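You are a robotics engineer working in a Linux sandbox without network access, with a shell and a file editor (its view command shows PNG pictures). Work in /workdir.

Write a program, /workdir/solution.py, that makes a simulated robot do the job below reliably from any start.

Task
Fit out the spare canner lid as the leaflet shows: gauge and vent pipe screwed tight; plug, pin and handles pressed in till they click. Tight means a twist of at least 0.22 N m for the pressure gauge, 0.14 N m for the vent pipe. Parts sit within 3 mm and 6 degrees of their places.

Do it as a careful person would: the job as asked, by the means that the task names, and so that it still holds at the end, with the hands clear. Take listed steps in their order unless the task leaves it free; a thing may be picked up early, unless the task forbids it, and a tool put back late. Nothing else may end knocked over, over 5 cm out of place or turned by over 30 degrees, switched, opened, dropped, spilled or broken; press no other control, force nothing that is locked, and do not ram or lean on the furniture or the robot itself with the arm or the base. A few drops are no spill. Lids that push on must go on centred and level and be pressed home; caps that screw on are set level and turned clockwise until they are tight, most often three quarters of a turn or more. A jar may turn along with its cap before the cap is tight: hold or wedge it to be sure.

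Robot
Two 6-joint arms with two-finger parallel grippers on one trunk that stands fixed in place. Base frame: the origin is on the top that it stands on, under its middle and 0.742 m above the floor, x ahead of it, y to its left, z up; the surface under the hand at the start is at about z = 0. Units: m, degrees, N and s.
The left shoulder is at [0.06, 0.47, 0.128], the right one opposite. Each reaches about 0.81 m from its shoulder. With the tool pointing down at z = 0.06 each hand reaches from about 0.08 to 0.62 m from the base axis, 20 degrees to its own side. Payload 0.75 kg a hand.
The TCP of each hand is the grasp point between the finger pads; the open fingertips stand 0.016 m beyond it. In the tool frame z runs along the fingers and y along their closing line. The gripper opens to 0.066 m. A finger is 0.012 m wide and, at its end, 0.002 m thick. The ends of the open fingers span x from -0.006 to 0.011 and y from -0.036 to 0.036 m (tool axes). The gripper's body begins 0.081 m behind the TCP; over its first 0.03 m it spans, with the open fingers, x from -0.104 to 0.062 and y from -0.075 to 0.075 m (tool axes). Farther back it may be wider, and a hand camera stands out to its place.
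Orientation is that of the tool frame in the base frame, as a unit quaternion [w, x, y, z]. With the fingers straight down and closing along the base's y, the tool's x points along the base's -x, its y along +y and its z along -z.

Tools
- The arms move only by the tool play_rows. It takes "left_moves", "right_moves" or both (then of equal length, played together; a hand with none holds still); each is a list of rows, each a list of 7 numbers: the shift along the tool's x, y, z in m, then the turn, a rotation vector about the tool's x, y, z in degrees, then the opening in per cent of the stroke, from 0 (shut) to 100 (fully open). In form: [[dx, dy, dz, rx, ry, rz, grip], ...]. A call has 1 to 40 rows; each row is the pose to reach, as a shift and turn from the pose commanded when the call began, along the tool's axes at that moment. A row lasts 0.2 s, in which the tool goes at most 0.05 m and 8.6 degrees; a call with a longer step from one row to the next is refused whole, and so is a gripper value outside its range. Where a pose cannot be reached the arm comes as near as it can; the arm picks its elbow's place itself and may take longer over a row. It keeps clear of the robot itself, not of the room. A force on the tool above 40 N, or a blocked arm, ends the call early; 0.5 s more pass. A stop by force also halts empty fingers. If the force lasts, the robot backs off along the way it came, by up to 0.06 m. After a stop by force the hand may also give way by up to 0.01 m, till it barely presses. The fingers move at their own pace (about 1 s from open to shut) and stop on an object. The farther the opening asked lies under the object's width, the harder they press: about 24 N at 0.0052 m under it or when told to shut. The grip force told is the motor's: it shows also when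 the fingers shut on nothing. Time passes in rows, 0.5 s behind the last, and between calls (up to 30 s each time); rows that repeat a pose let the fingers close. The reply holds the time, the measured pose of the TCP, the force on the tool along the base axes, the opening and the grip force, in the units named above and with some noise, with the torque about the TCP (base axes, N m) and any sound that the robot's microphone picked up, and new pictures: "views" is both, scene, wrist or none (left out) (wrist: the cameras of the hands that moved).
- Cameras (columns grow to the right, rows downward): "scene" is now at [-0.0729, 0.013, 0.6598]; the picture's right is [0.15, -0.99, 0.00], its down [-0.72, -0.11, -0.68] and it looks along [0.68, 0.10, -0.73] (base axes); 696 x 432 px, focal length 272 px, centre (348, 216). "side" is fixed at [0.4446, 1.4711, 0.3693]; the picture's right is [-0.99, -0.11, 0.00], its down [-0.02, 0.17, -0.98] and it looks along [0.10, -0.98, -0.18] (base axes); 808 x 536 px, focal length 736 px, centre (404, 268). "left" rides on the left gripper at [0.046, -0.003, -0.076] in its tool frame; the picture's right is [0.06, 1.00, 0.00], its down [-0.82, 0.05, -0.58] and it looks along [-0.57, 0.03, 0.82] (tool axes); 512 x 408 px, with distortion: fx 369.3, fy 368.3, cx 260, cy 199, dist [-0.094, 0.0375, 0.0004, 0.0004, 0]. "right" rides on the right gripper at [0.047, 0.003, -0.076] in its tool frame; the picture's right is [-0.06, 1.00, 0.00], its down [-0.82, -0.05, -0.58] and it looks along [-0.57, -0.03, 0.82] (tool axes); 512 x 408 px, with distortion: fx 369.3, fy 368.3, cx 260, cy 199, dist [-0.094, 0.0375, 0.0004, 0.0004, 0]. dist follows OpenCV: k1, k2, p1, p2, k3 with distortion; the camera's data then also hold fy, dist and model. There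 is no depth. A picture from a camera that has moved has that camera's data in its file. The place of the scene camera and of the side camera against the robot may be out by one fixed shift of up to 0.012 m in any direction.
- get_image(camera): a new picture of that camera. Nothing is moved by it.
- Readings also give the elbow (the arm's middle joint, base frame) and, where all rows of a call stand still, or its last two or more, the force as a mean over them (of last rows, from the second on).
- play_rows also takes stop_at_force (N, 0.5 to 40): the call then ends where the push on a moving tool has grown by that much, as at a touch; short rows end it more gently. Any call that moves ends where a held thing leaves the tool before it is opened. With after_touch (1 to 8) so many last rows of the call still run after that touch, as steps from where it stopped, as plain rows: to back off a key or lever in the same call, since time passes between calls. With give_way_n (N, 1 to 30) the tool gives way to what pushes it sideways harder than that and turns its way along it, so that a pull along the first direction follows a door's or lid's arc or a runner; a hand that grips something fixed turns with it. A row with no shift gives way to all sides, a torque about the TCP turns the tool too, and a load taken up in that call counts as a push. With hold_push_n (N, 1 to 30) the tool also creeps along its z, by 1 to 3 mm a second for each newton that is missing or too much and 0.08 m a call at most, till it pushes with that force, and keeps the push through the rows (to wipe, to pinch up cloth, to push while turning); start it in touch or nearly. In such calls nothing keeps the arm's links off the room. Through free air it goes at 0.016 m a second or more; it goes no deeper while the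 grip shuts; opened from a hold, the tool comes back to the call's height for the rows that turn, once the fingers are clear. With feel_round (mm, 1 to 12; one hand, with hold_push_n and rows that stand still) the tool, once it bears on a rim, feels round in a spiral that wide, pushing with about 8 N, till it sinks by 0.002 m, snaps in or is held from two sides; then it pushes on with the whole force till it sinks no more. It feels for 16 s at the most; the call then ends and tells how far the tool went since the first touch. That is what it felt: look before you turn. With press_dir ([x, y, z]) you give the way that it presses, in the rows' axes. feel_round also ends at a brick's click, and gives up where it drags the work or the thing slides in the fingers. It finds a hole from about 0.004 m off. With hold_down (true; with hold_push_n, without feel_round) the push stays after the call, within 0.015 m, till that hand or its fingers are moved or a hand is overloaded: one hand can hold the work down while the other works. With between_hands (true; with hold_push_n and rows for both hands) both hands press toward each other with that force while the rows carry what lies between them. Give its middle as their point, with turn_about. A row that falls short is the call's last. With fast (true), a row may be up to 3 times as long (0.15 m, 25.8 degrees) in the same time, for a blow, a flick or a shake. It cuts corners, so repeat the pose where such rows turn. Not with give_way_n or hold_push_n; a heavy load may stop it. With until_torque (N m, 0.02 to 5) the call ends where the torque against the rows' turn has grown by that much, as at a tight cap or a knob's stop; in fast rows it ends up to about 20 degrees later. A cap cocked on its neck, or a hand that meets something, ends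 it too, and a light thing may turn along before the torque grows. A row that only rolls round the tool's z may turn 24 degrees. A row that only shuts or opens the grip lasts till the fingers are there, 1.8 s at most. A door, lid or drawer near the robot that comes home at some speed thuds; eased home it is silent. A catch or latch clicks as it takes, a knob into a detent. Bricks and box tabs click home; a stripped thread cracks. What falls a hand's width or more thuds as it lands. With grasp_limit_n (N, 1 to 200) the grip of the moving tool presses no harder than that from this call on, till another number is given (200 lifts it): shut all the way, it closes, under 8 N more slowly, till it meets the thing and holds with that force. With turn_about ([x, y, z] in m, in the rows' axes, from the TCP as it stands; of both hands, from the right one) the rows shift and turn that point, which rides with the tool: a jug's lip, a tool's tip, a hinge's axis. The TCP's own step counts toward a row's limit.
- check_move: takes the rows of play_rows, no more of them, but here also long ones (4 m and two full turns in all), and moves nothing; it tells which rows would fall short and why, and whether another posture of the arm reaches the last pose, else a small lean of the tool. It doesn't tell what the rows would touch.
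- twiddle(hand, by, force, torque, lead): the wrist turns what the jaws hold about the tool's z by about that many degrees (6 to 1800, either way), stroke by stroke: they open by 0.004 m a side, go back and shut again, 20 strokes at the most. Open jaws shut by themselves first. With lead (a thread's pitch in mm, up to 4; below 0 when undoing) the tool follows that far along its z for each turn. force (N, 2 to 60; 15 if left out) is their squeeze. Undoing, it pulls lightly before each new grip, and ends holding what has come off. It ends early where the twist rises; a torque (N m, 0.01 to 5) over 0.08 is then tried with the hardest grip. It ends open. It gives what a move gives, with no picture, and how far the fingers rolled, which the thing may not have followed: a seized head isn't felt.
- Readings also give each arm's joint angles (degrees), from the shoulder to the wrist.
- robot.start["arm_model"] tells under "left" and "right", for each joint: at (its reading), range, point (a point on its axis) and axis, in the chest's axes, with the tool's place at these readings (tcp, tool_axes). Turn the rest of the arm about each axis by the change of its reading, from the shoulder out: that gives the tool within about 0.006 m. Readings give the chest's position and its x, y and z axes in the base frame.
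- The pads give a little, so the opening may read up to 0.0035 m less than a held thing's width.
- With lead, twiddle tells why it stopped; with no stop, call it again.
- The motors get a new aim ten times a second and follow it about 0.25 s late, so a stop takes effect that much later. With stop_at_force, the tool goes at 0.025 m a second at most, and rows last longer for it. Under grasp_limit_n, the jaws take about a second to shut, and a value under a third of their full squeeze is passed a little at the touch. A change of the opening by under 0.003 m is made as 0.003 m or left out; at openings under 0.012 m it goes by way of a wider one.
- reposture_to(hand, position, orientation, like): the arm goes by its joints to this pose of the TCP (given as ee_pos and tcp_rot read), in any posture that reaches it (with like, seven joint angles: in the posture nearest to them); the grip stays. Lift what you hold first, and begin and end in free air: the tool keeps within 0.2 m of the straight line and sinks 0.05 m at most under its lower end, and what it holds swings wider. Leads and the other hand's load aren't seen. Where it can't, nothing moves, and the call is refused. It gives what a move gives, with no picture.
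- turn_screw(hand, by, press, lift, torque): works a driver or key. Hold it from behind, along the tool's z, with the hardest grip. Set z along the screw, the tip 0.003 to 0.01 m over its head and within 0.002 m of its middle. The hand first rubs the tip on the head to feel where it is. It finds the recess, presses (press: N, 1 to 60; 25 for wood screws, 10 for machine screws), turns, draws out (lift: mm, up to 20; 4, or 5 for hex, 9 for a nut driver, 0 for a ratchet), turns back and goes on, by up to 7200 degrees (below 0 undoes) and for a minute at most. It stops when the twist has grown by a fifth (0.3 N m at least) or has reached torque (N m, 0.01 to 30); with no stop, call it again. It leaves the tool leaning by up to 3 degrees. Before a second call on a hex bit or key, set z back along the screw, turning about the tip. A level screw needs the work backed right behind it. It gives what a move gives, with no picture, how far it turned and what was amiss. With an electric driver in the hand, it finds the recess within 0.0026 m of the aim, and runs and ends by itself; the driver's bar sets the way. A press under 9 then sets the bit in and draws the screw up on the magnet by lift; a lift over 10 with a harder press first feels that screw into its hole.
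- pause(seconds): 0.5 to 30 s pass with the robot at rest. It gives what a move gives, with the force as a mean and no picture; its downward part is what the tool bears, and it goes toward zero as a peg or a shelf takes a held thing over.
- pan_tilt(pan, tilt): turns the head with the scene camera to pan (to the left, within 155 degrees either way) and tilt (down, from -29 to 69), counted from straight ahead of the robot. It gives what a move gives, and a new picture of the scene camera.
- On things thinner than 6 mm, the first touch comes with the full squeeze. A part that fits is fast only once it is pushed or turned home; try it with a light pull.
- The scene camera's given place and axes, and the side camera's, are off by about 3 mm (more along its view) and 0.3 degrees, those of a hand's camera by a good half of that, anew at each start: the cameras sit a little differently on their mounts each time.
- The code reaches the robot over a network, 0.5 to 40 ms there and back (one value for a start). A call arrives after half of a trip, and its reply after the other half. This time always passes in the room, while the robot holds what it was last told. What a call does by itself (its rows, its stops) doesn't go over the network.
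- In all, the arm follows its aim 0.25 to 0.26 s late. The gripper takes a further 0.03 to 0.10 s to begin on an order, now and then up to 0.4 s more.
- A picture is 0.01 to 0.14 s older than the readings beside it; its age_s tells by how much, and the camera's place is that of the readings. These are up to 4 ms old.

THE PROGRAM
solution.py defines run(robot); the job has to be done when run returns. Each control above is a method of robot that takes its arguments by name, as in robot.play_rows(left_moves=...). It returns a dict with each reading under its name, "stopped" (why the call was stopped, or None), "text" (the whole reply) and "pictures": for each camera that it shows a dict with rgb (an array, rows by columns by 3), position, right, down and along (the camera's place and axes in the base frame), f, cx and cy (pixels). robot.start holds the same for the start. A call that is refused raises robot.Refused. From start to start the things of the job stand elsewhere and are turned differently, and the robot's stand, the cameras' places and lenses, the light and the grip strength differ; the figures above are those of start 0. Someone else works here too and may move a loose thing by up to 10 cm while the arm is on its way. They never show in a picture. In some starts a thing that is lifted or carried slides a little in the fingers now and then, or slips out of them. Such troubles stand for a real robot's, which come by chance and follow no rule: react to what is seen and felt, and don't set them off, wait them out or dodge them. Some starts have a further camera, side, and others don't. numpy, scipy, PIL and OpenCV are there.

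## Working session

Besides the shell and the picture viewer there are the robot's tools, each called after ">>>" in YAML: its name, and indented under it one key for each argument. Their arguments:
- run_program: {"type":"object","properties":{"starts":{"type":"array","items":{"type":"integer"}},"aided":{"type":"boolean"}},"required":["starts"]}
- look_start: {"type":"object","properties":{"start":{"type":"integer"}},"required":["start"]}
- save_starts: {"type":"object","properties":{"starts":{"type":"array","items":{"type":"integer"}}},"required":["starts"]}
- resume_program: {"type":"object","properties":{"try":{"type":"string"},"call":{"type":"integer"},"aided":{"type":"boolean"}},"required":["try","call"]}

Start 0 reads:
time_s: 0.0
left_ee_pos: [0.33, 0.1266, 0.2554]
left_tcp_rot: [-0.007, 0.003, 1.0, 0.009]
left_contact_force: [0.1, -0.1, -0.3]
left_wrist_torque: [-0.01, 0.04, 0.0]
left_finger_gap: 0.066
left_grip_force: 0.1
left_joint angles: [51.9, 17.5, 0.0, 61.2, 0.0, 102.6, 51.5]
left_elbow: [0.1511, 0.354, 0.3959]
right_ee_pos: [0.3418, -0.2404, 0.2627]
right_tcp_rot: [-0.007, -0.004, 1.0, -0.007]
right_contact_force: [0.0, 0.1, -0.2]
right_wrist_torque: [0.03, -0.01, -0.01]
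right_finger_gap: 0.066
right_grip_force: 0.1
right_joint angles: [39.2, 1.9, 0.0, 81.0, -0.1, 98.2, 38.8]
right_elbow: [0.1138, -0.426, 0.426]
chest position: [-0.0, -0.0001, 0.1281]
chest axes: [[1.0, 0.0, 0.0], [0.0, 1.0, 0.0], [0.0, 0.0, 1.0]]
head pan, tilt: [8.5, 46.8]
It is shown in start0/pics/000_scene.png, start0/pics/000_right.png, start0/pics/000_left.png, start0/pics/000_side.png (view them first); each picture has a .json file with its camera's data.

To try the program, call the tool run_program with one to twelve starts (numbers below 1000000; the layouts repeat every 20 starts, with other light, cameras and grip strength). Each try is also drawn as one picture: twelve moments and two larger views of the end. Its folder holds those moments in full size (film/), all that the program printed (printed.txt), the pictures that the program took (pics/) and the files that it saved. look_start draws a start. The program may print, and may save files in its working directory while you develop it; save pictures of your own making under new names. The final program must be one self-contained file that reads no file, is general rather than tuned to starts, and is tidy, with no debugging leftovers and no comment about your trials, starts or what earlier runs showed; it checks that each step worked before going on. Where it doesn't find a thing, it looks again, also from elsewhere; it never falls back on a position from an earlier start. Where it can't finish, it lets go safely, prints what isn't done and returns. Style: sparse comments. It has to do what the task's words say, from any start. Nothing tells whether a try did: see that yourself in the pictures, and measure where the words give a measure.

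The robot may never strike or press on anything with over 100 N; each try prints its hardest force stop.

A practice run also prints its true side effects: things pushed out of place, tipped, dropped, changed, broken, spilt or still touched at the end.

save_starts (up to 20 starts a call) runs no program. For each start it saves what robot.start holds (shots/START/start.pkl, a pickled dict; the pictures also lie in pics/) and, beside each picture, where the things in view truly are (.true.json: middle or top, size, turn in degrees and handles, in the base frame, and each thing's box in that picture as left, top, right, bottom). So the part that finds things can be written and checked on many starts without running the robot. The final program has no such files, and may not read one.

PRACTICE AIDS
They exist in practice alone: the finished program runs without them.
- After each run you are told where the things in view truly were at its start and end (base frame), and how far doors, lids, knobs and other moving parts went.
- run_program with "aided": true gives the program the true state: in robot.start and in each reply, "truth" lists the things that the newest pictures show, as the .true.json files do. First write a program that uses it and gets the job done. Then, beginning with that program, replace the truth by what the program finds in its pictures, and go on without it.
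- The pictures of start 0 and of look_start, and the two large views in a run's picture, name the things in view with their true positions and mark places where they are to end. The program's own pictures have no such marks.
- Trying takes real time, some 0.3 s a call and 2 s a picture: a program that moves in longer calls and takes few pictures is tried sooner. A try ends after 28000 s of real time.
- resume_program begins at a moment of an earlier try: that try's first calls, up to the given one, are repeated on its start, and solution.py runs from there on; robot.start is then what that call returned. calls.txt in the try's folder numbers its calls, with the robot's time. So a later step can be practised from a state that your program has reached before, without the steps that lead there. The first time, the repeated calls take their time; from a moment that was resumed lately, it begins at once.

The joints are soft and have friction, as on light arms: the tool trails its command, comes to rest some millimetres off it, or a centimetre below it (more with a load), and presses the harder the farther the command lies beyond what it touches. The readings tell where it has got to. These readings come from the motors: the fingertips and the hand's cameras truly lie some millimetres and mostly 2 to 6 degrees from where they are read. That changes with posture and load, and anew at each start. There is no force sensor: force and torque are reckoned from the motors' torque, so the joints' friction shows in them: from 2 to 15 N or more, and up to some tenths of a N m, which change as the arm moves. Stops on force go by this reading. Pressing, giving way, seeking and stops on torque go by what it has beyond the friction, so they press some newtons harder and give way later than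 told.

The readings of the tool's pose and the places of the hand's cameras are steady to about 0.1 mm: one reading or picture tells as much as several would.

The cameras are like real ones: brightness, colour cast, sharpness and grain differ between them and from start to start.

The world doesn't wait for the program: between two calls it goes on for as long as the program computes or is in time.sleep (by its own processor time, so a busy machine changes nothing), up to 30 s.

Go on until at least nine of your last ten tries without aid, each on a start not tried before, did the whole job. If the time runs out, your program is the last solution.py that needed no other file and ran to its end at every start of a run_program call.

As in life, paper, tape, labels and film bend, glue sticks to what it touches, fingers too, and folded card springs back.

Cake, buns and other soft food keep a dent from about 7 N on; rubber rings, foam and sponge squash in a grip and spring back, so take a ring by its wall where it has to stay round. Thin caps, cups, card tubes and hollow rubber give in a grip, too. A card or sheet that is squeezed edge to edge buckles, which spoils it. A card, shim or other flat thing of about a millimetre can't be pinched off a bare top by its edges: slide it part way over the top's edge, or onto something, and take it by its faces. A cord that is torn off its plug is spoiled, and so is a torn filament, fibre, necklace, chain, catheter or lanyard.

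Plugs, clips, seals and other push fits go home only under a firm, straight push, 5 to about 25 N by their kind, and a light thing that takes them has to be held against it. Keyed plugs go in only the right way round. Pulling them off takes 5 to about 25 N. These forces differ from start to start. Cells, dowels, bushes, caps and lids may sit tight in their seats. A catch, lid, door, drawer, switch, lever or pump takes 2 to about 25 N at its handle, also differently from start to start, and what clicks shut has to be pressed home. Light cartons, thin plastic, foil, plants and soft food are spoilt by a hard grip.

```bash
cd /workdir; ls -laR . | head -50; cat start0/pics/*.json; nproc; free -g; python3 -V; pip list 2>/dev/null
```

```text
.:
total 16
drwxr-xr-x  4 agent agent 4096 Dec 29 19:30 .
drwxr-xr-x 22 root  root  4096 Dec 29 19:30 ..
drwxr-xr-x  2 agent agent 4096 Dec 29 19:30 pics
drwxr-xr-x  3 agent agent 4096 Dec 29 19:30 start0

./pics:
total 8
drwxr-xr-x 2 agent agent 4096 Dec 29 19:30 .
drwxr-xr-x 4 agent agent 4096 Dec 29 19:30 ..

./start0:
total 12
drwxr-xr-x 3 agent agent 4096 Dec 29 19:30 .
drwxr-xr-x 4 agent agent 4096 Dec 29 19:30 ..
drwxr-xr-x 2 agent agent 4096 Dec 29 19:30 pics

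./start0/pics:
total 1756
drwxr-xr-x 2 agent agent   4096 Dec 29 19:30 .
drwxr-xr-x 3 agent agent   4096 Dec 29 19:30 ..
-rw-r--r-- 1 agent agent    274 Jan  1  1970 000_left.json
-rw-r--r-- 1 agent agent 335722 Jan  1  1970 000_left.png
-rw-r--r-- 1 agent agent    277 Jan  1  1970 000_right.json
-rw-r--r-- 1 agent agent 259517 Jan  1  1970 000_right.png
-rw-r--r-- 1 agent agent    197 Jan  1  1970 000_scene.json
-rw-r--r-- 1 agent agent 504396 Jan  1  1970 000_scene.png
-rw-r--r-- 1 agent agent    199 Jan  1  1970 000_side.json
-rw-r--r-- 1 agent agent 664413 Jan  1  1970 000_side.png
{"position": [0.2846, 0.1228, 0.3335], "right": [-0.0538, 0.9984, 0.0188], "down": [0.825, 0.0337, 0.5642], "along": [0.5626, 0.0459, -0.8254], "f": 369.3, "cx": 260.0, "cy": 199.0, "fy": 368.3, "dist": [-0.094, 0.0375, 0.0004, 0.0004, 0], "model": "radial", "age_s": 0.046}{"position": [0.2971, -0.2373, 0.3405], "right": [0.0531, 0.9985, -0.0136], "down": [0.8253, -0.0363, 0.5634], "along": [0.5621, -0.0412, -0.826], "f": 369.3, "cx": 260.0, "cy": 199.0, "fy": 368.3, "dist": [-0.094, 0.0375, 0.0004, 0.0004, 0], "model": "radial", "age_s": 0.019}{"position": [-0.0729, 0.013, 0.6598], "right": [0.1477, -0.989, 0.0], "down": [-0.7208, -0.1077, -0.6847], "along": [0.6772, 0.1012, -0.7288], "f": 272.5, "cx": 348.0, "cy": 216.0, "age_s": 0.025}{"position": [0.4446, 1.4711, 0.3693], "right": [-0.9943, -0.1063, 0.0], "down": [-0.0187, 0.1745, -0.9845], "along": [0.1047, -0.9789, -0.1755], "f": 736.3, "cx": 404.0, "cy": 268.0, "age_s": 0.089}2
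               total        used        free      shared  buff/cache   available
Mem:               3           0           3           0           0           3
Swap:              0           0           0
Python 3.13.15
```

View /workdir/start0/pics/000_scene.png

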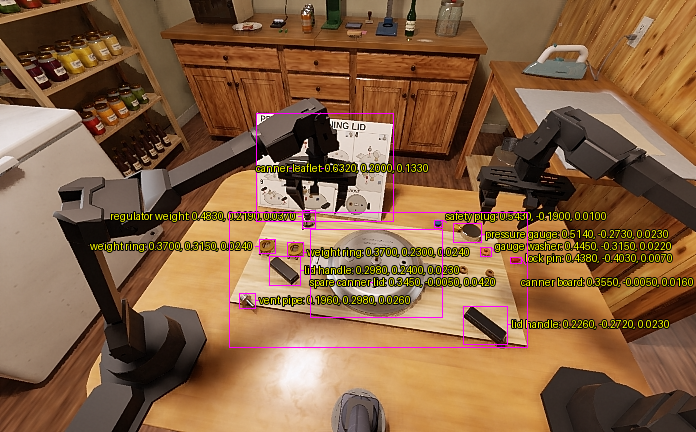

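View /workdir/start0/pics/000_right.png

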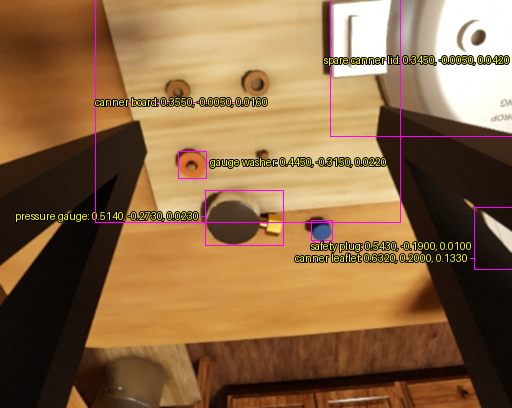

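View /workdir/start0/pics/000_left.png

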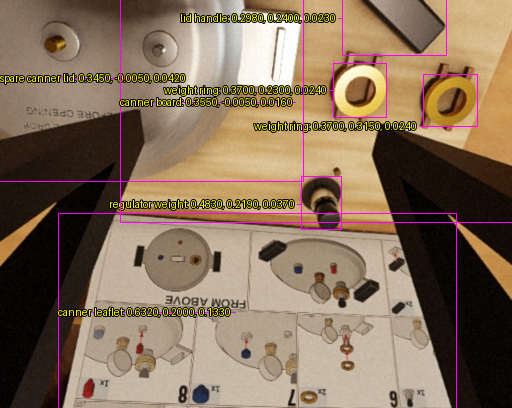

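View /workdir/start0/pics/000_side.png

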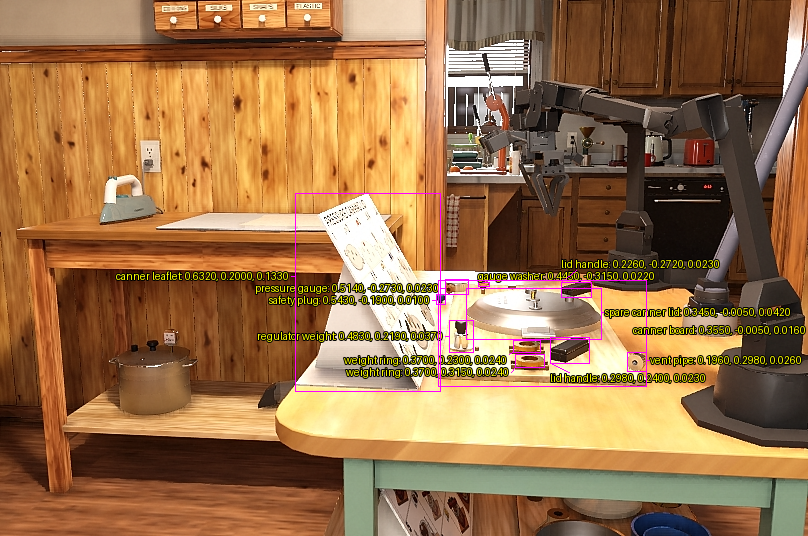

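>>> save_starts:
  starts: [0,1,2,3,4,5,6,7,8,9,10,11,12,13,14,15,16,17,18,19]

```text
shots/0: start.pkl, pics/000_scene.true.json, pics/000_right.true.json, pics/000_left.true.json, pics/000_side.true.json
shots/1: start.pkl, pics/000_scene.true.json, pics/000_right.true.json, pics/000_left.true.json, pics/000_side.true.json
shots/2: start.pkl, pics/000_scene.true.json, pics/000_right.true.json, pics/000_left.true.json, pics/000_side.true.json
shots/3: start.pkl, pics/000_scene.true.json, pics/000_right.true.json, pics/000_left.true.json, pics/000_side.true.json
shots/4: start.pkl, pics/000_scene.true.json, pics/000_right.true.json, pics/000_left.true.json, pics/000_side.true.json
shots/5: start.pkl, pics/000_scene.true.json, pics/000_right.true.json, pics/000_left.true.json, pics/000_side.true.json
shots/6: start.pkl, pics/000_scene.true.json, pics/000_right.true.json, pics/000_left.true.json, pics/000_side.true.json
shots/7: start.pkl, pics/000_scene.true.json, pics/000_right.true.json, pics/000_left.true.json, pics/000_side.true.json
shots/8: start.pkl, pics/000_scene.true.json, pics/000_right.true.json, pics/000_left.true.json, pics/000_side.true.json
shots/9: start.pkl, pics/000_scene.true.json, pics/000_right.true.json, pics/000_left.true.json, pics/000_side.true.json
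shots/10: start.pkl, pics/000_scene.true.json, pics/000_right.true.json, pics/000_left.true.json, pics/000_side.true.json
shots/11: start.pkl, pics/000_scene.true.json, pics/000_right.true.json, pics/000_left.true.json, pics/000_side.true.json
shots/12: start.pkl, pics/000_scene.true.json, pics/000_right.true.json, pics/000_left.true.json, pics/000_side.true.json
shots/13: start.pkl, pics/000_scene.true.json, pics/000_right.true.json, pics/000_left.true.json, pics/000_side.true.json
shots/14: start.pkl, pics/000_scene.true.json, pics/000_right.true.json, pics/000_left.true.json, pics/000_side.true.json
shots/15: start.pkl, pics/000_scene.true.json, pics/000_right.true.json, pics/000_left.true.json, pics/000_side.true.json
shots/16: start.pkl, pics/000_scene.true.json, pics/000_right.true.json, pics/000_left.true.json, pics/000_side.true.json
shots/17: start.pkl, pics/000_scene.true.json, pics/000_right.true.json, pics/000_left.true.json, pics/000_side.true.json
shots/18: start.pkl, pics/000_scene.true.json, pics/000_right.true.json, pics/000_left.true.json, pics/000_side.true.json
shots/19: start.pkl, pics/000_scene.true.json, pics/000_right.true.json, pics/000_left.true.json, pics/000_side.true.json
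```

```bash
cd /workdir; ls -R shots | head -40; cat shots/0/pics/*.true.json; python3 -c "
import numpy, scipy, cv2, PIL; print(numpy.__version__, scipy.__version__, cv2.__version__, PIL.__version__)"; python3 -c "import matplotlib; print(matplotlib.__version__)"
```

```text
shots:
0
1
10
11
12
13
14
15
16
17
18
19
2
3
4
5
6
7
8
9

shots/0:
pics
start.pkl

shots/0/pics:
000_left.json
000_left.png
000_left.true.json
000_right.json
000_right.png
000_right.true.json
000_scene.json
000_scene.png
000_scene.true.json
000_side.json
000_side.png
000_side.true.json

{"time_s": 0.0, "things": [{"name": "gauge washer", "centre": [0.445, -0.315, 0.022], "size": [0.027, 0.027, 0.004], "yaw": -90.0, "tilt": 0, "foot_top_z": [0.02, 0.024]}, {"name": "regulator weight", "centre": [0.483, 0.219, 0.037], "size": [0.042, 0.042, 0.05], "yaw": 171.0, "tilt": 0, "foot_top_z": [0.012, 0.062], "box": [301, 176, 341, 229]}, {"name": "weight ring", "centre": [0.37, 0.23, 0.024], "size": [0.045, 0.045, 0.007], "yaw": -90.0, "tilt": 0, "foot_top_z": [0.02, 0.027], "box": [333, 63, 386, 117]}, {"name": "weight ring", "centre": [0.37, 0.315, 0.024], "size": [0.045, 0.045, 0.007], "yaw": -90.0, "tilt": 0, "foot_top_z": [0.02, 0.027], "box": [423, 74, 477, 126]}, {"name": "pressure gauge", "centre": [0.514, -0.273, 0.023], "size": [0.056, 0.023, 0.078], "yaw": -19.0, "tilt": 90, "foot_top_z": [0.012, 0.035]}, {"name": "vent pipe", "centre": [0.196, 0.298, 0.026], "size": [0.027, 0.027, 0.04], "yaw": -145.0, "tilt": 90, "foot_top_z": [0.012, 0.039]}, {"name": "safety plug", "centre": [0.543, -0.19, 0.01], "size": [0.022, 0.022, 0.019], "yaw": -31.0, "tilt": 0, "foot_top_z": [0.0, 0.019]}, {"name": "lock pin", "centre": [0.438, -0.403, 0.007], "size": [0.015, 0.015, 0.025], "yaw": -169.0, "tilt": 90,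 "foot_top_z": [-0.003, 0.018]}, {"name": "lid handle", "centre": [0.298, 0.24, 0.023], "size": [0.03, 0.09, 0.022], "yaw": -31.0, "tilt": 0, "foot_top_z": [0.012, 0.034], "box": [342, -15, 446, 55]}, {"name": "lid handle", "centre": [0.226, -0.272, 0.023], "size": [0.03, 0.09, 0.022], "yaw": 142.0, "tilt": 0, "foot_top_z": [0.012, 0.034]}, {"name": "spare canner lid", "centre": [0.345, -0.005, 0.042], "size": [0.352, 0.27, 0.059], "yaw": -90.0, "tilt": 0, "foot_top_z": [0.012, 0.071], "box": [-6, -16, 303, 181]}, {"name": "canner board", "centre": [0.355, -0.005, 0.016], "size": [0.72, 0.32, 0.032], "yaw": -90.0, "tilt": 0, "foot_top_z": [0.0, 0.032], "box": [120, -14, 526, 222]}, {"name": "canner leaflet", "centre": [0.632, 0.2, 0.133], "size": [0.42, 0.193, 0.265], "yaw": -91.0, "tilt": 0, "foot_top_z": [0.0, 0.265], "box": [58, 213, 456, 411]}]}{"time_s": 0.0, "things": [{"name": "gauge washer", "centre": [0.445, -0.315, 0.022], "size": [0.027, 0.027, 0.004], "yaw": -90.0, "tilt": 0, "foot_top_z": [0.02, 0.024], "box": [178, 151, 206, 178]}, {"name": "regulator weight", "centre": [0.483, 0.219, 0.037], "size": [0.042, 0.042, 0.05], "yaw": 171.0, "tilt": 0, "foot_top_z": [0.012, 0.062]}, {"name": "weight ring", "centre": [0.37, 0.23, 0.024], "size": [0.045, 0.045, 0.007], "yaw": -90.0, "tilt": 0, "foot_top_z": [0.02, 0.027]}, {"name": "weight ring", "centre": [0.37, 0.315, 0.024], "size": [0.045, 0.045, 0.007], "yaw": -90.0, "tilt": 0, "foot_top_z": [0.02, 0.027]}, {"name": "pressure gauge", "centre": [0.514, -0.273, 0.023], "size": [0.056, 0.023, 0.078], "yaw": -19.0, "tilt": 90, "foot_top_z": [0.012, 0.035], "box": [205, 190, 283, 245]}, {"name": "vent pipe", "centre": [0.196, 0.298, 0.026], "size": [0.027, 0.027, 0.04], "yaw": -145.0, "tilt": 90, "foot_top_z": [0.012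, 0.039]}, {"name": "safety plug", "centre": [0.543, -0.19, 0.01], "size": [0.022, 0.022, 0.019], "yaw": -31.0, "tilt": 0, "foot_top_z": [0.0, 0.019], "box": [311, 220, 332, 240]}, {"name": "lock pin", "centre": [0.438, -0.403, 0.007], "size": [0.015, 0.015, 0.025], "yaw": -169.0, "tilt": 90, "foot_top_z": [-0.003, 0.018]}, {"name": "lid handle", "centre": [0.298, 0.24, 0.023], "size": [0.03, 0.09, 0.022], "yaw": -31.0, "tilt": 0, "foot_top_z": [0.012, 0.034]}, {"name": "lid handle", "centre": [0.226, -0.272, 0.023], "size": [0.03, 0.09, 0.022], "yaw": 142.0, "tilt": 0, "foot_top_z": [0.012, 0.034]}, {"name": "spare canner lid", "centre": [0.345, -0.005, 0.042], "size": [0.352, 0.27, 0.059], "yaw": -90.0, "tilt": 0, "foot_top_z": [0.012, 0.071], "box": [330, -15, 526, 136]}, {"name": "canner board", "centre": [0.355, -0.005, 0.016], "size": [0.72, 0.32, 0.032], "yaw": -90.0, "tilt": 0, "foot_top_z": [0.0, 0.032], "box": [95, -14, 400, 222]}, {"name": "canner leaflet", "centre": [0.632, 0.2, 0.133], "size": [0.42, 0.193, 0.265], "yaw": -91.0, "tilt": 0, "foot_top_z": [0.0, 0.265], "box": [474, 207, 526, 269]}]}{"time_s": 0.0, "things": [{"name": "gauge washer", "centre": [0.445, -0.315, 0.022], "size": [0.027, 0.027, 0.004], "yaw": -90.0, "tilt": 0, "foot_top_z": [0.02, 0.024], "box": [480, 247, 491, 256]}, {"name": "regulator weight", "centre": [0.483, 0.219, 0.037], "size": [0.042, 0.042, 0.05], "yaw": 171.0, "tilt": 0, "foot_top_z": [0.012, 0.062], "box": [302, 210, 315, 228]}, {"name": "weight ring", "centre": [0.37, 0.23, 0.024], "size": [0.045, 0.045, 0.007], "yaw": -90.0, "tilt": 0, "foot_top_z": [0.02, 0.027], "box": [287, 242, 303, 256]}, {"name": "weight ring", "centre": [0.37, 0.315, 0.024], "size": [0.045, 0.045, 0.007], "yaw": -90.0, "tilt": 0, "foot_top_z":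 [0.02, 0.027], "box": [259, 239, 275, 253]}, {"name": "pressure gauge", "centre": [0.514, -0.273, 0.023], "size": [0.056, 0.023, 0.078], "yaw": -19.0, "tilt": 90, "foot_top_z": [0.012, 0.035], "box": [453, 223, 481, 242]}, {"name": "vent pipe", "centre": [0.196, 0.298, 0.026], "size": [0.027, 0.027, 0.04], "yaw": -145.0, "tilt": 90, "foot_top_z": [0.012, 0.039], "box": [239, 293, 255, 308]}, {"name": "safety plug", "centre": [0.543, -0.19, 0.01], "size": [0.022, 0.022, 0.019], "yaw": -31.0, "tilt": 0, "foot_top_z": [0.0, 0.019], "box": [434, 220, 442, 227]}, {"name": "lock pin", "centre": [0.438, -0.403, 0.007], "size": [0.015, 0.015, 0.025], "yaw": -169.0, "tilt": 90, "foot_top_z": [-0.003, 0.018], "box": [510, 257, 521, 263]}, {"name": "lid handle", "centre": [0.298, 0.24, 0.023], "size": [0.03, 0.09, 0.022], "yaw": -31.0, "tilt": 0, "foot_top_z": [0.012, 0.034], "box": [269, 256, 300, 285]}, {"name": "lid handle", "centre": [0.226, -0.272, 0.023], "size": [0.03, 0.09, 0.022], "yaw": 142.0, "tilt": 0, "foot_top_z": [0.012, 0.034], "box": [463, 306, 507, 344]}, {"name": "spare canner lid", "centre": [0.345, -0.005, 0.042], "size": [0.352, 0.27, 0.059], "yaw": -90.0, "tilt": 0, "foot_top_z": [0.012, 0.071], "box": [310, 229, 442, 317]}, {"name": "canner board", "centre": [0.355, -0.005, 0.016], "size": [0.72, 0.32, 0.032], "yaw": -90.0, "tilt": 0, "foot_top_z": [0.0, 0.032], "box": [229, 212, 527, 347]}, {"name": "canner leaflet", "centre": [0.632, 0.2, 0.133], "size": [0.42, 0.193, 0.265], "yaw": -91.0, "tilt": 0, "foot_top_z": [0.0, 0.265], "box": [256, 113, 393, 221]}]}{"time_s": 0.0, "things": [{"name": "gauge washer", "centre": [0.445, -0.315, 0.022], "size": [0.027, 0.027, 0.004], "yaw": -90.0, "tilt": 0, "foot_top_z": [0.02, 0.024], "box": [478, 282, 489, 286]},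 {"name": "regulator weight", "centre": [0.483, 0.219, 0.037], "size": [0.042, 0.042, 0.05], "yaw": 171.0, "tilt": 0, "foot_top_z": [0.012, 0.062], "box": [449, 320, 473, 352]}, {"name": "weight ring", "centre": [0.37, 0.23, 0.024], "size": [0.045, 0.045, 0.007], "yaw": -90.0, "tilt": 0, "foot_top_z": [0.02, 0.027], "box": [513, 340, 540, 352]}, {"name": "weight ring", "centre": [0.37, 0.315, 0.024], "size": [0.045, 0.045, 0.007], "yaw": -90.0, "tilt": 0, "foot_top_z": [0.02, 0.027], "box": [515, 354, 544, 367]}, {"name": "pressure gauge", "centre": [0.514, -0.273, 0.023], "size": [0.056, 0.023, 0.078], "yaw": -19.0, "tilt": 90, "foot_top_z": [0.012, 0.035], "box": [445, 279, 468, 294]}, {"name": "vent pipe", "centre": [0.196, 0.298, 0.026], "size": [0.027, 0.027, 0.04], "yaw": -145.0, "tilt": 90, "foot_top_z": [0.012, 0.039], "box": [627, 352, 646, 371]}, {"name": "safety plug", "centre": [0.543, -0.19, 0.01], "size": [0.022, 0.022, 0.019], "yaw": -31.0, "tilt": 0, "foot_top_z": [0.0, 0.019], "box": [436, 294, 445, 304]}, {"name": "lock pin", "centre": [0.438, -0.403, 0.007], "size": [0.015, 0.015, 0.025], "yaw": -169.0, "tilt": 90, "foot_top_z": [-0.003, 0.018]}, {"name": "lid handle", "centre": [0.298, 0.24, 0.023], "size": [0.03, 0.09, 0.022], "yaw": -31.0, "tilt": 0, "foot_top_z": [0.012, 0.034], "box": [550, 337, 589, 363]}, {"name": "lid handle", "centre": [0.226, -0.272, 0.023], "size": [0.03, 0.09, 0.022], "yaw": 142.0, "tilt": 0, "foot_top_z": [0.012, 0.034], "box": [561, 282, 591, 297]}, {"name": "spare canner lid", "centre": [0.345, -0.005, 0.042], "size": [0.352, 0.27, 0.059], "yaw": -90.0, "tilt": 0, "foot_top_z": [0.012, 0.071], "box": [466, 288, 601, 339]}, {"name": "canner board", "centre": [0.355, -0.005, 0.016], "size": [0.72, 0.32, 0.032], "yaw": -90.0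, "tilt": 0, "foot_top_z": [0.0, 0.032], "box": [438, 280, 646, 386]}, {"name": "canner leaflet", "centre": [0.632, 0.2, 0.133], "size": [0.42, 0.193, 0.265], "yaw": -91.0, "tilt": 0, "foot_top_z": [0.0, 0.265], "box": [295, 193, 440, 391]}]}2.3.5 1.16.1 4.12.0 12.3.0Traceback (most recent call last):
  File "<string>", line 1, in <module>
    import matplotlib; print(matplotlib.__version__)
    ^^^^^^^^^^^^^^^^^
ModuleNotFoundError: No module named 'matplotlib'
```

```bash
cd /workdir; mkdir -p dev view; cat > dev/m1.py <<'E'
import pickle, json, numpy as np, cv2
for s in range(20):
    st=pickle.load(open(f'shots/{s}/start.pkl','rb'))
    if s==0:
        for k,v in st.items():
            if k=='pictures':
                for c,p in v.items(): print(c,{a:(b if a!='rgb' else b.shape) for a,b in p.items()})
            else: print(k,repr(v))
    t=json.load(open(f'shots/{s}/pics/000_scene.true.json'))
    print('==',s,st['left_ee_pos'],st['right_ee_pos'],st['chest position'], st['pictures']['scene']['position'], st['head pan, tilt'])
    for th in t['things']:
        print('   ',th['name'].ljust(18),th['centre'],th['size'],th['yaw'],th['tilt'],th['foot_top_z'])
E
python3 dev/m1.py | head -150
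```

```text
stopped None
text 'time_s: 0.0\nleft_ee_pos: [0.33, 0.1266, 0.2554]\nleft_tcp_rot: [-0.007, 0.003, 1.0, 0.009]\nleft_contact_force: [0.1, -0.1, -0.3]\nleft_wrist_torque: [-0.01, 0.04, 0.0]\nleft_finger_gap: 0.066\nleft_grip_force: 0.1\nleft_joint angles: [51.9, 17.5, 0.0, 61.2, 0.0, 102.6, 51.5]\nleft_elbow: [0.1511, 0.354, 0.3959]\nright_ee_pos: [0.3418, -0.2404, 0.2627]\nright_tcp_rot: [-0.007, -0.004, 1.0, -0.007]\nright_contact_force: [0.0, 0.1, -0.2]\nright_wrist_torque: [0.03, -0.01, -0.01]\nright_finger_gap: 0.066\nright_grip_force: 0.1\nright_joint angles: [39.2, 1.9, 0.0, 81.0, -0.1, 98.2, 38.8]\nright_elbow: [0.1138, -0.426, 0.426]\nchest position: [-0.0, -0.0001, 0.1281]\nchest axes: [[1.0, 0.0, 0.0], [0.0, 1.0, 0.0], [0.0, 0.0, 1.0]]\nhead pan, tilt: [8.5, 46.8]'
time_s 0.0
left_ee_pos [0.33, 0.1266, 0.2554]
left_tcp_rot [-0.007, 0.003, 1.0, 0.009]
left_contact_force [0.1, -0.1, -0.3]
left_wrist_torque [-0.01, 0.04, 0.0]
left_finger_gap 0.066
left_grip_force 0.1
left_joint angles [51.9, 17.5, 0.0, 61.2, 0.0, 102.6, 51.5]
left_elbow [0.1511, 0.354, 0.3959]
right_ee_pos [0.3418, -0.2404, 0.2627]
right_tcp_rot [-0.007, -0.004, 1.0, -0.007]
right_contact_force [0.0, 0.1, -0.2]
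right_wrist_torque [0.03, -0.01, -0.01]
right_finger_gap 0.066
right_grip_force 0.1
right_joint angles [39.2, 1.9, 0.0, 81.0, -0.1, 98.2, 38.8]
right_elbow [0.1138, -0.426, 0.426]
chest position [-0.0, -0.0001, 0.1281]
chest axes [[1.0, 0.0, 0.0], [0.0, 1.0, 0.0], [0.0, 0.0, 1.0]]
head pan, tilt [8.5, 46.8]
scene {'position': array([-0.0729,  0.013 ,  0.6598]), 'right': array([ 0.1477, -0.989 ,  0.    ]), 'down': array([-0.7208, -0.1077, -0.6847]), 'along': array([ 0.6772,  0.1012, -0.7288]), 'f': 272.5, 'cx': 348.0, 'cy': 216.0, 'age_s': 0.025, 'rgb': (432, 696, 3)}
right {'position': array([ 0.2971, -0.2373,  0.3405]), 'right': array([ 0.0531,  0.9985, -0.0136]), 'down': array([ 0.8253, -0.0363,  0.5634]), 'along': array([ 0.5621, -0.0412, -0.826 ]), 'f': 369.3, 'cx': 260.0, 'cy': 199.0, 'fy': 368.3, 'dist': array([-0.094 ,  0.0375,  0.0004,  0.0004,  0.    ]), 'model': 'radial', 'age_s': 0.019, 'rgb': (408, 512, 3)}
left {'position': array([0.2846, 0.1228, 0.3335]), 'right': array([-0.0538,  0.9984,  0.0188]), 'down': array([0.825 , 0.0337, 0.5642]), 'along': array([ 0.5626,  0.0459, -0.8254]), 'f': 369.3, 'cx': 260.0, 'cy': 199.0, 'fy': 368.3, 'dist': array([-0.094 ,  0.0375,  0.0004,  0.0004,  0.    ]), 'model': 'radial', 'age_s': 0.046, 'rgb': (408, 512, 3)}
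side {'position': array([0.4446, 1.4711, 0.3693]), 'right': array([-0.9943, -0.1063,  0.    ]), 'down': array([-0.0187,  0.1745, -0.9845]), 'along': array([ 0.1047, -0.9789, -0.1755]), 'f': 736.3, 'cx': 404.0, 'cy': 268.0, 'age_s': 0.089, 'rgb': (536, 808, 3)}
arm_model {'left': {'at': [51.86, 17.49, 0.0, 61.18, 0.03, 102.58, 51.51], 'range': [[-175.0, 175.0], [-104.0, 70.0], [0.0, 0.0], [2.0, 178.0], [-175.0, 175.0], [-105.0, 126.0], [-175.0, 175.0]], 'point': [[0.06, 0.47, -0.048], [0.06, 0.47, 0.0], [0.06, 0.47, 0.0], [0.1508, 0.3544, 0.2683], [0.2719, 0.2002, 0.3075], [0.3324, 0.123, 0.3272], [0.331, 0.1248, 0.2225]], 'axis': [[0.0, 0.0, -1.0], [0.7865, 0.6176, 0.0], [0.0, 0.0, 0.0], [0.7865, 0.6176, 0.0], [-0.6055, 0.7712, -0.1964], [0.7866, 0.6175, -0.0005], [0.0138, -0.0169, 0.9998]], 'slides': [False, False, False, False, False, False, False], 'tcp': [0.3297, 0.1264, 0.1275], 'tool_axes': [[-0.9999, 0.0054, 0.0131], [0.0056, 0.9998, 0.0168], [-0.013, 0.0169, -0.9998]]}, 'right': {'at': [39.24, 1.95, 0.0, 81.01, -0.11, 98.2, 38.79], 'range': [[-175.0, 175.0], [-104.0, 70.0], [0.0, 0.0], [2.0, 178.0], [-175.0, 175.0], [-105.0, 126.0], [-175.0, 175.0]], 'point': [[0.06, -0.47, -0.048], [0.06, -0.47, 0.0], [0.06, -0.47, 0.0], [0.114, -0.4259, 0.2978], [0.2677, -0.3003, 0.3224], [0.3446, -0.2376, 0.3346], [0.3431, -0.2391, 0.2299]], 'axis': [[0.0, 0.0, 1.0], [-0.6326, 0.7745, 0.0], [0.0, 0.0, 0.0], [-0.6326, 0.7745, 0.0], [0.7687, 0.6278, 0.1226], [-0.6324, 0.7746, -0.0019], [-0.0145, -0.0143, -0.9998]], 'slides': [False, False, False, False, False, False, False], 'tcp': [0.3418, -0.2404, 0.1349], 'tool_axes': [[-0.9999, -0.0067, 0.0138], [-0.0069, 0.9999, -0.0142], [-0.0137, -0.0143, -0.9998]]}}
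== 0 [0.33, 0.1266, 0.2554] [0.3418, -0.2404, 0.2627] [-0.0, -0.0001, 0.1281] [-0.0729  0.013   0.6598] [8.5, 46.8]
    gauge washer       [0.445, -0.315, 0.022] [0.027, 0.027, 0.004] -90.0 0 [0.02, 0.024]
    regulator weight   [0.483, 0.219, 0.037] [0.042, 0.042, 0.05] 171.0 0 [0.012, 0.062]
    weight ring        [0.37, 0.23, 0.024] [0.045, 0.045, 0.007] -90.0 0 [0.02, 0.027]
    weight ring        [0.37, 0.315, 0.024] [0.045, 0.045, 0.007] -90.0 0 [0.02, 0.027]
    pressure gauge     [0.514, -0.273, 0.023] [0.056, 0.023, 0.078] -19.0 90 [0.012, 0.035]
    vent pipe          [0.196, 0.298, 0.026] [0.027, 0.027, 0.04] -145.0 90 [0.012, 0.039]
    safety plug        [0.543, -0.19, 0.01] [0.022, 0.022, 0.019] -31.0 0 [0.0, 0.019]
    lock pin           [0.438, -0.403, 0.007] [0.015, 0.015, 0.025] -169.0 90 [-0.003, 0.018]
    lid handle         [0.298, 0.24, 0.023] [0.03, 0.09, 0.022] -31.0 0 [0.012, 0.034]
    lid handle         [0.226, -0.272, 0.023] [0.03, 0.09, 0.022] 142.0 0 [0.012, 0.034]
    spare canner lid   [0.345, -0.005, 0.042] [0.352, 0.27, 0.059] -90.0 0 [0.012, 0.071]
    canner board       [0.355, -0.005, 0.016] [0.72, 0.32, 0.032] -90.0 0 [0.0, 0.032]
    canner leaflet     [0.632, 0.2, 0.133] [0.42, 0.193, 0.265] -91.0 0 [0.0, 0.265]Traceback (most recent call last):
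  File "/workdir/dev/m1.py", line 10, in <module>
    print('==',s,st['left_ee_pos'],st['right_ee_pos'],st['chest position'], st['pictures']['scene']['position'], st['head pan, tilt'])
                                                                                                                 ~~^^^^^^^^^^^^^^^^^^
KeyError: 'head pan, tilt'
```

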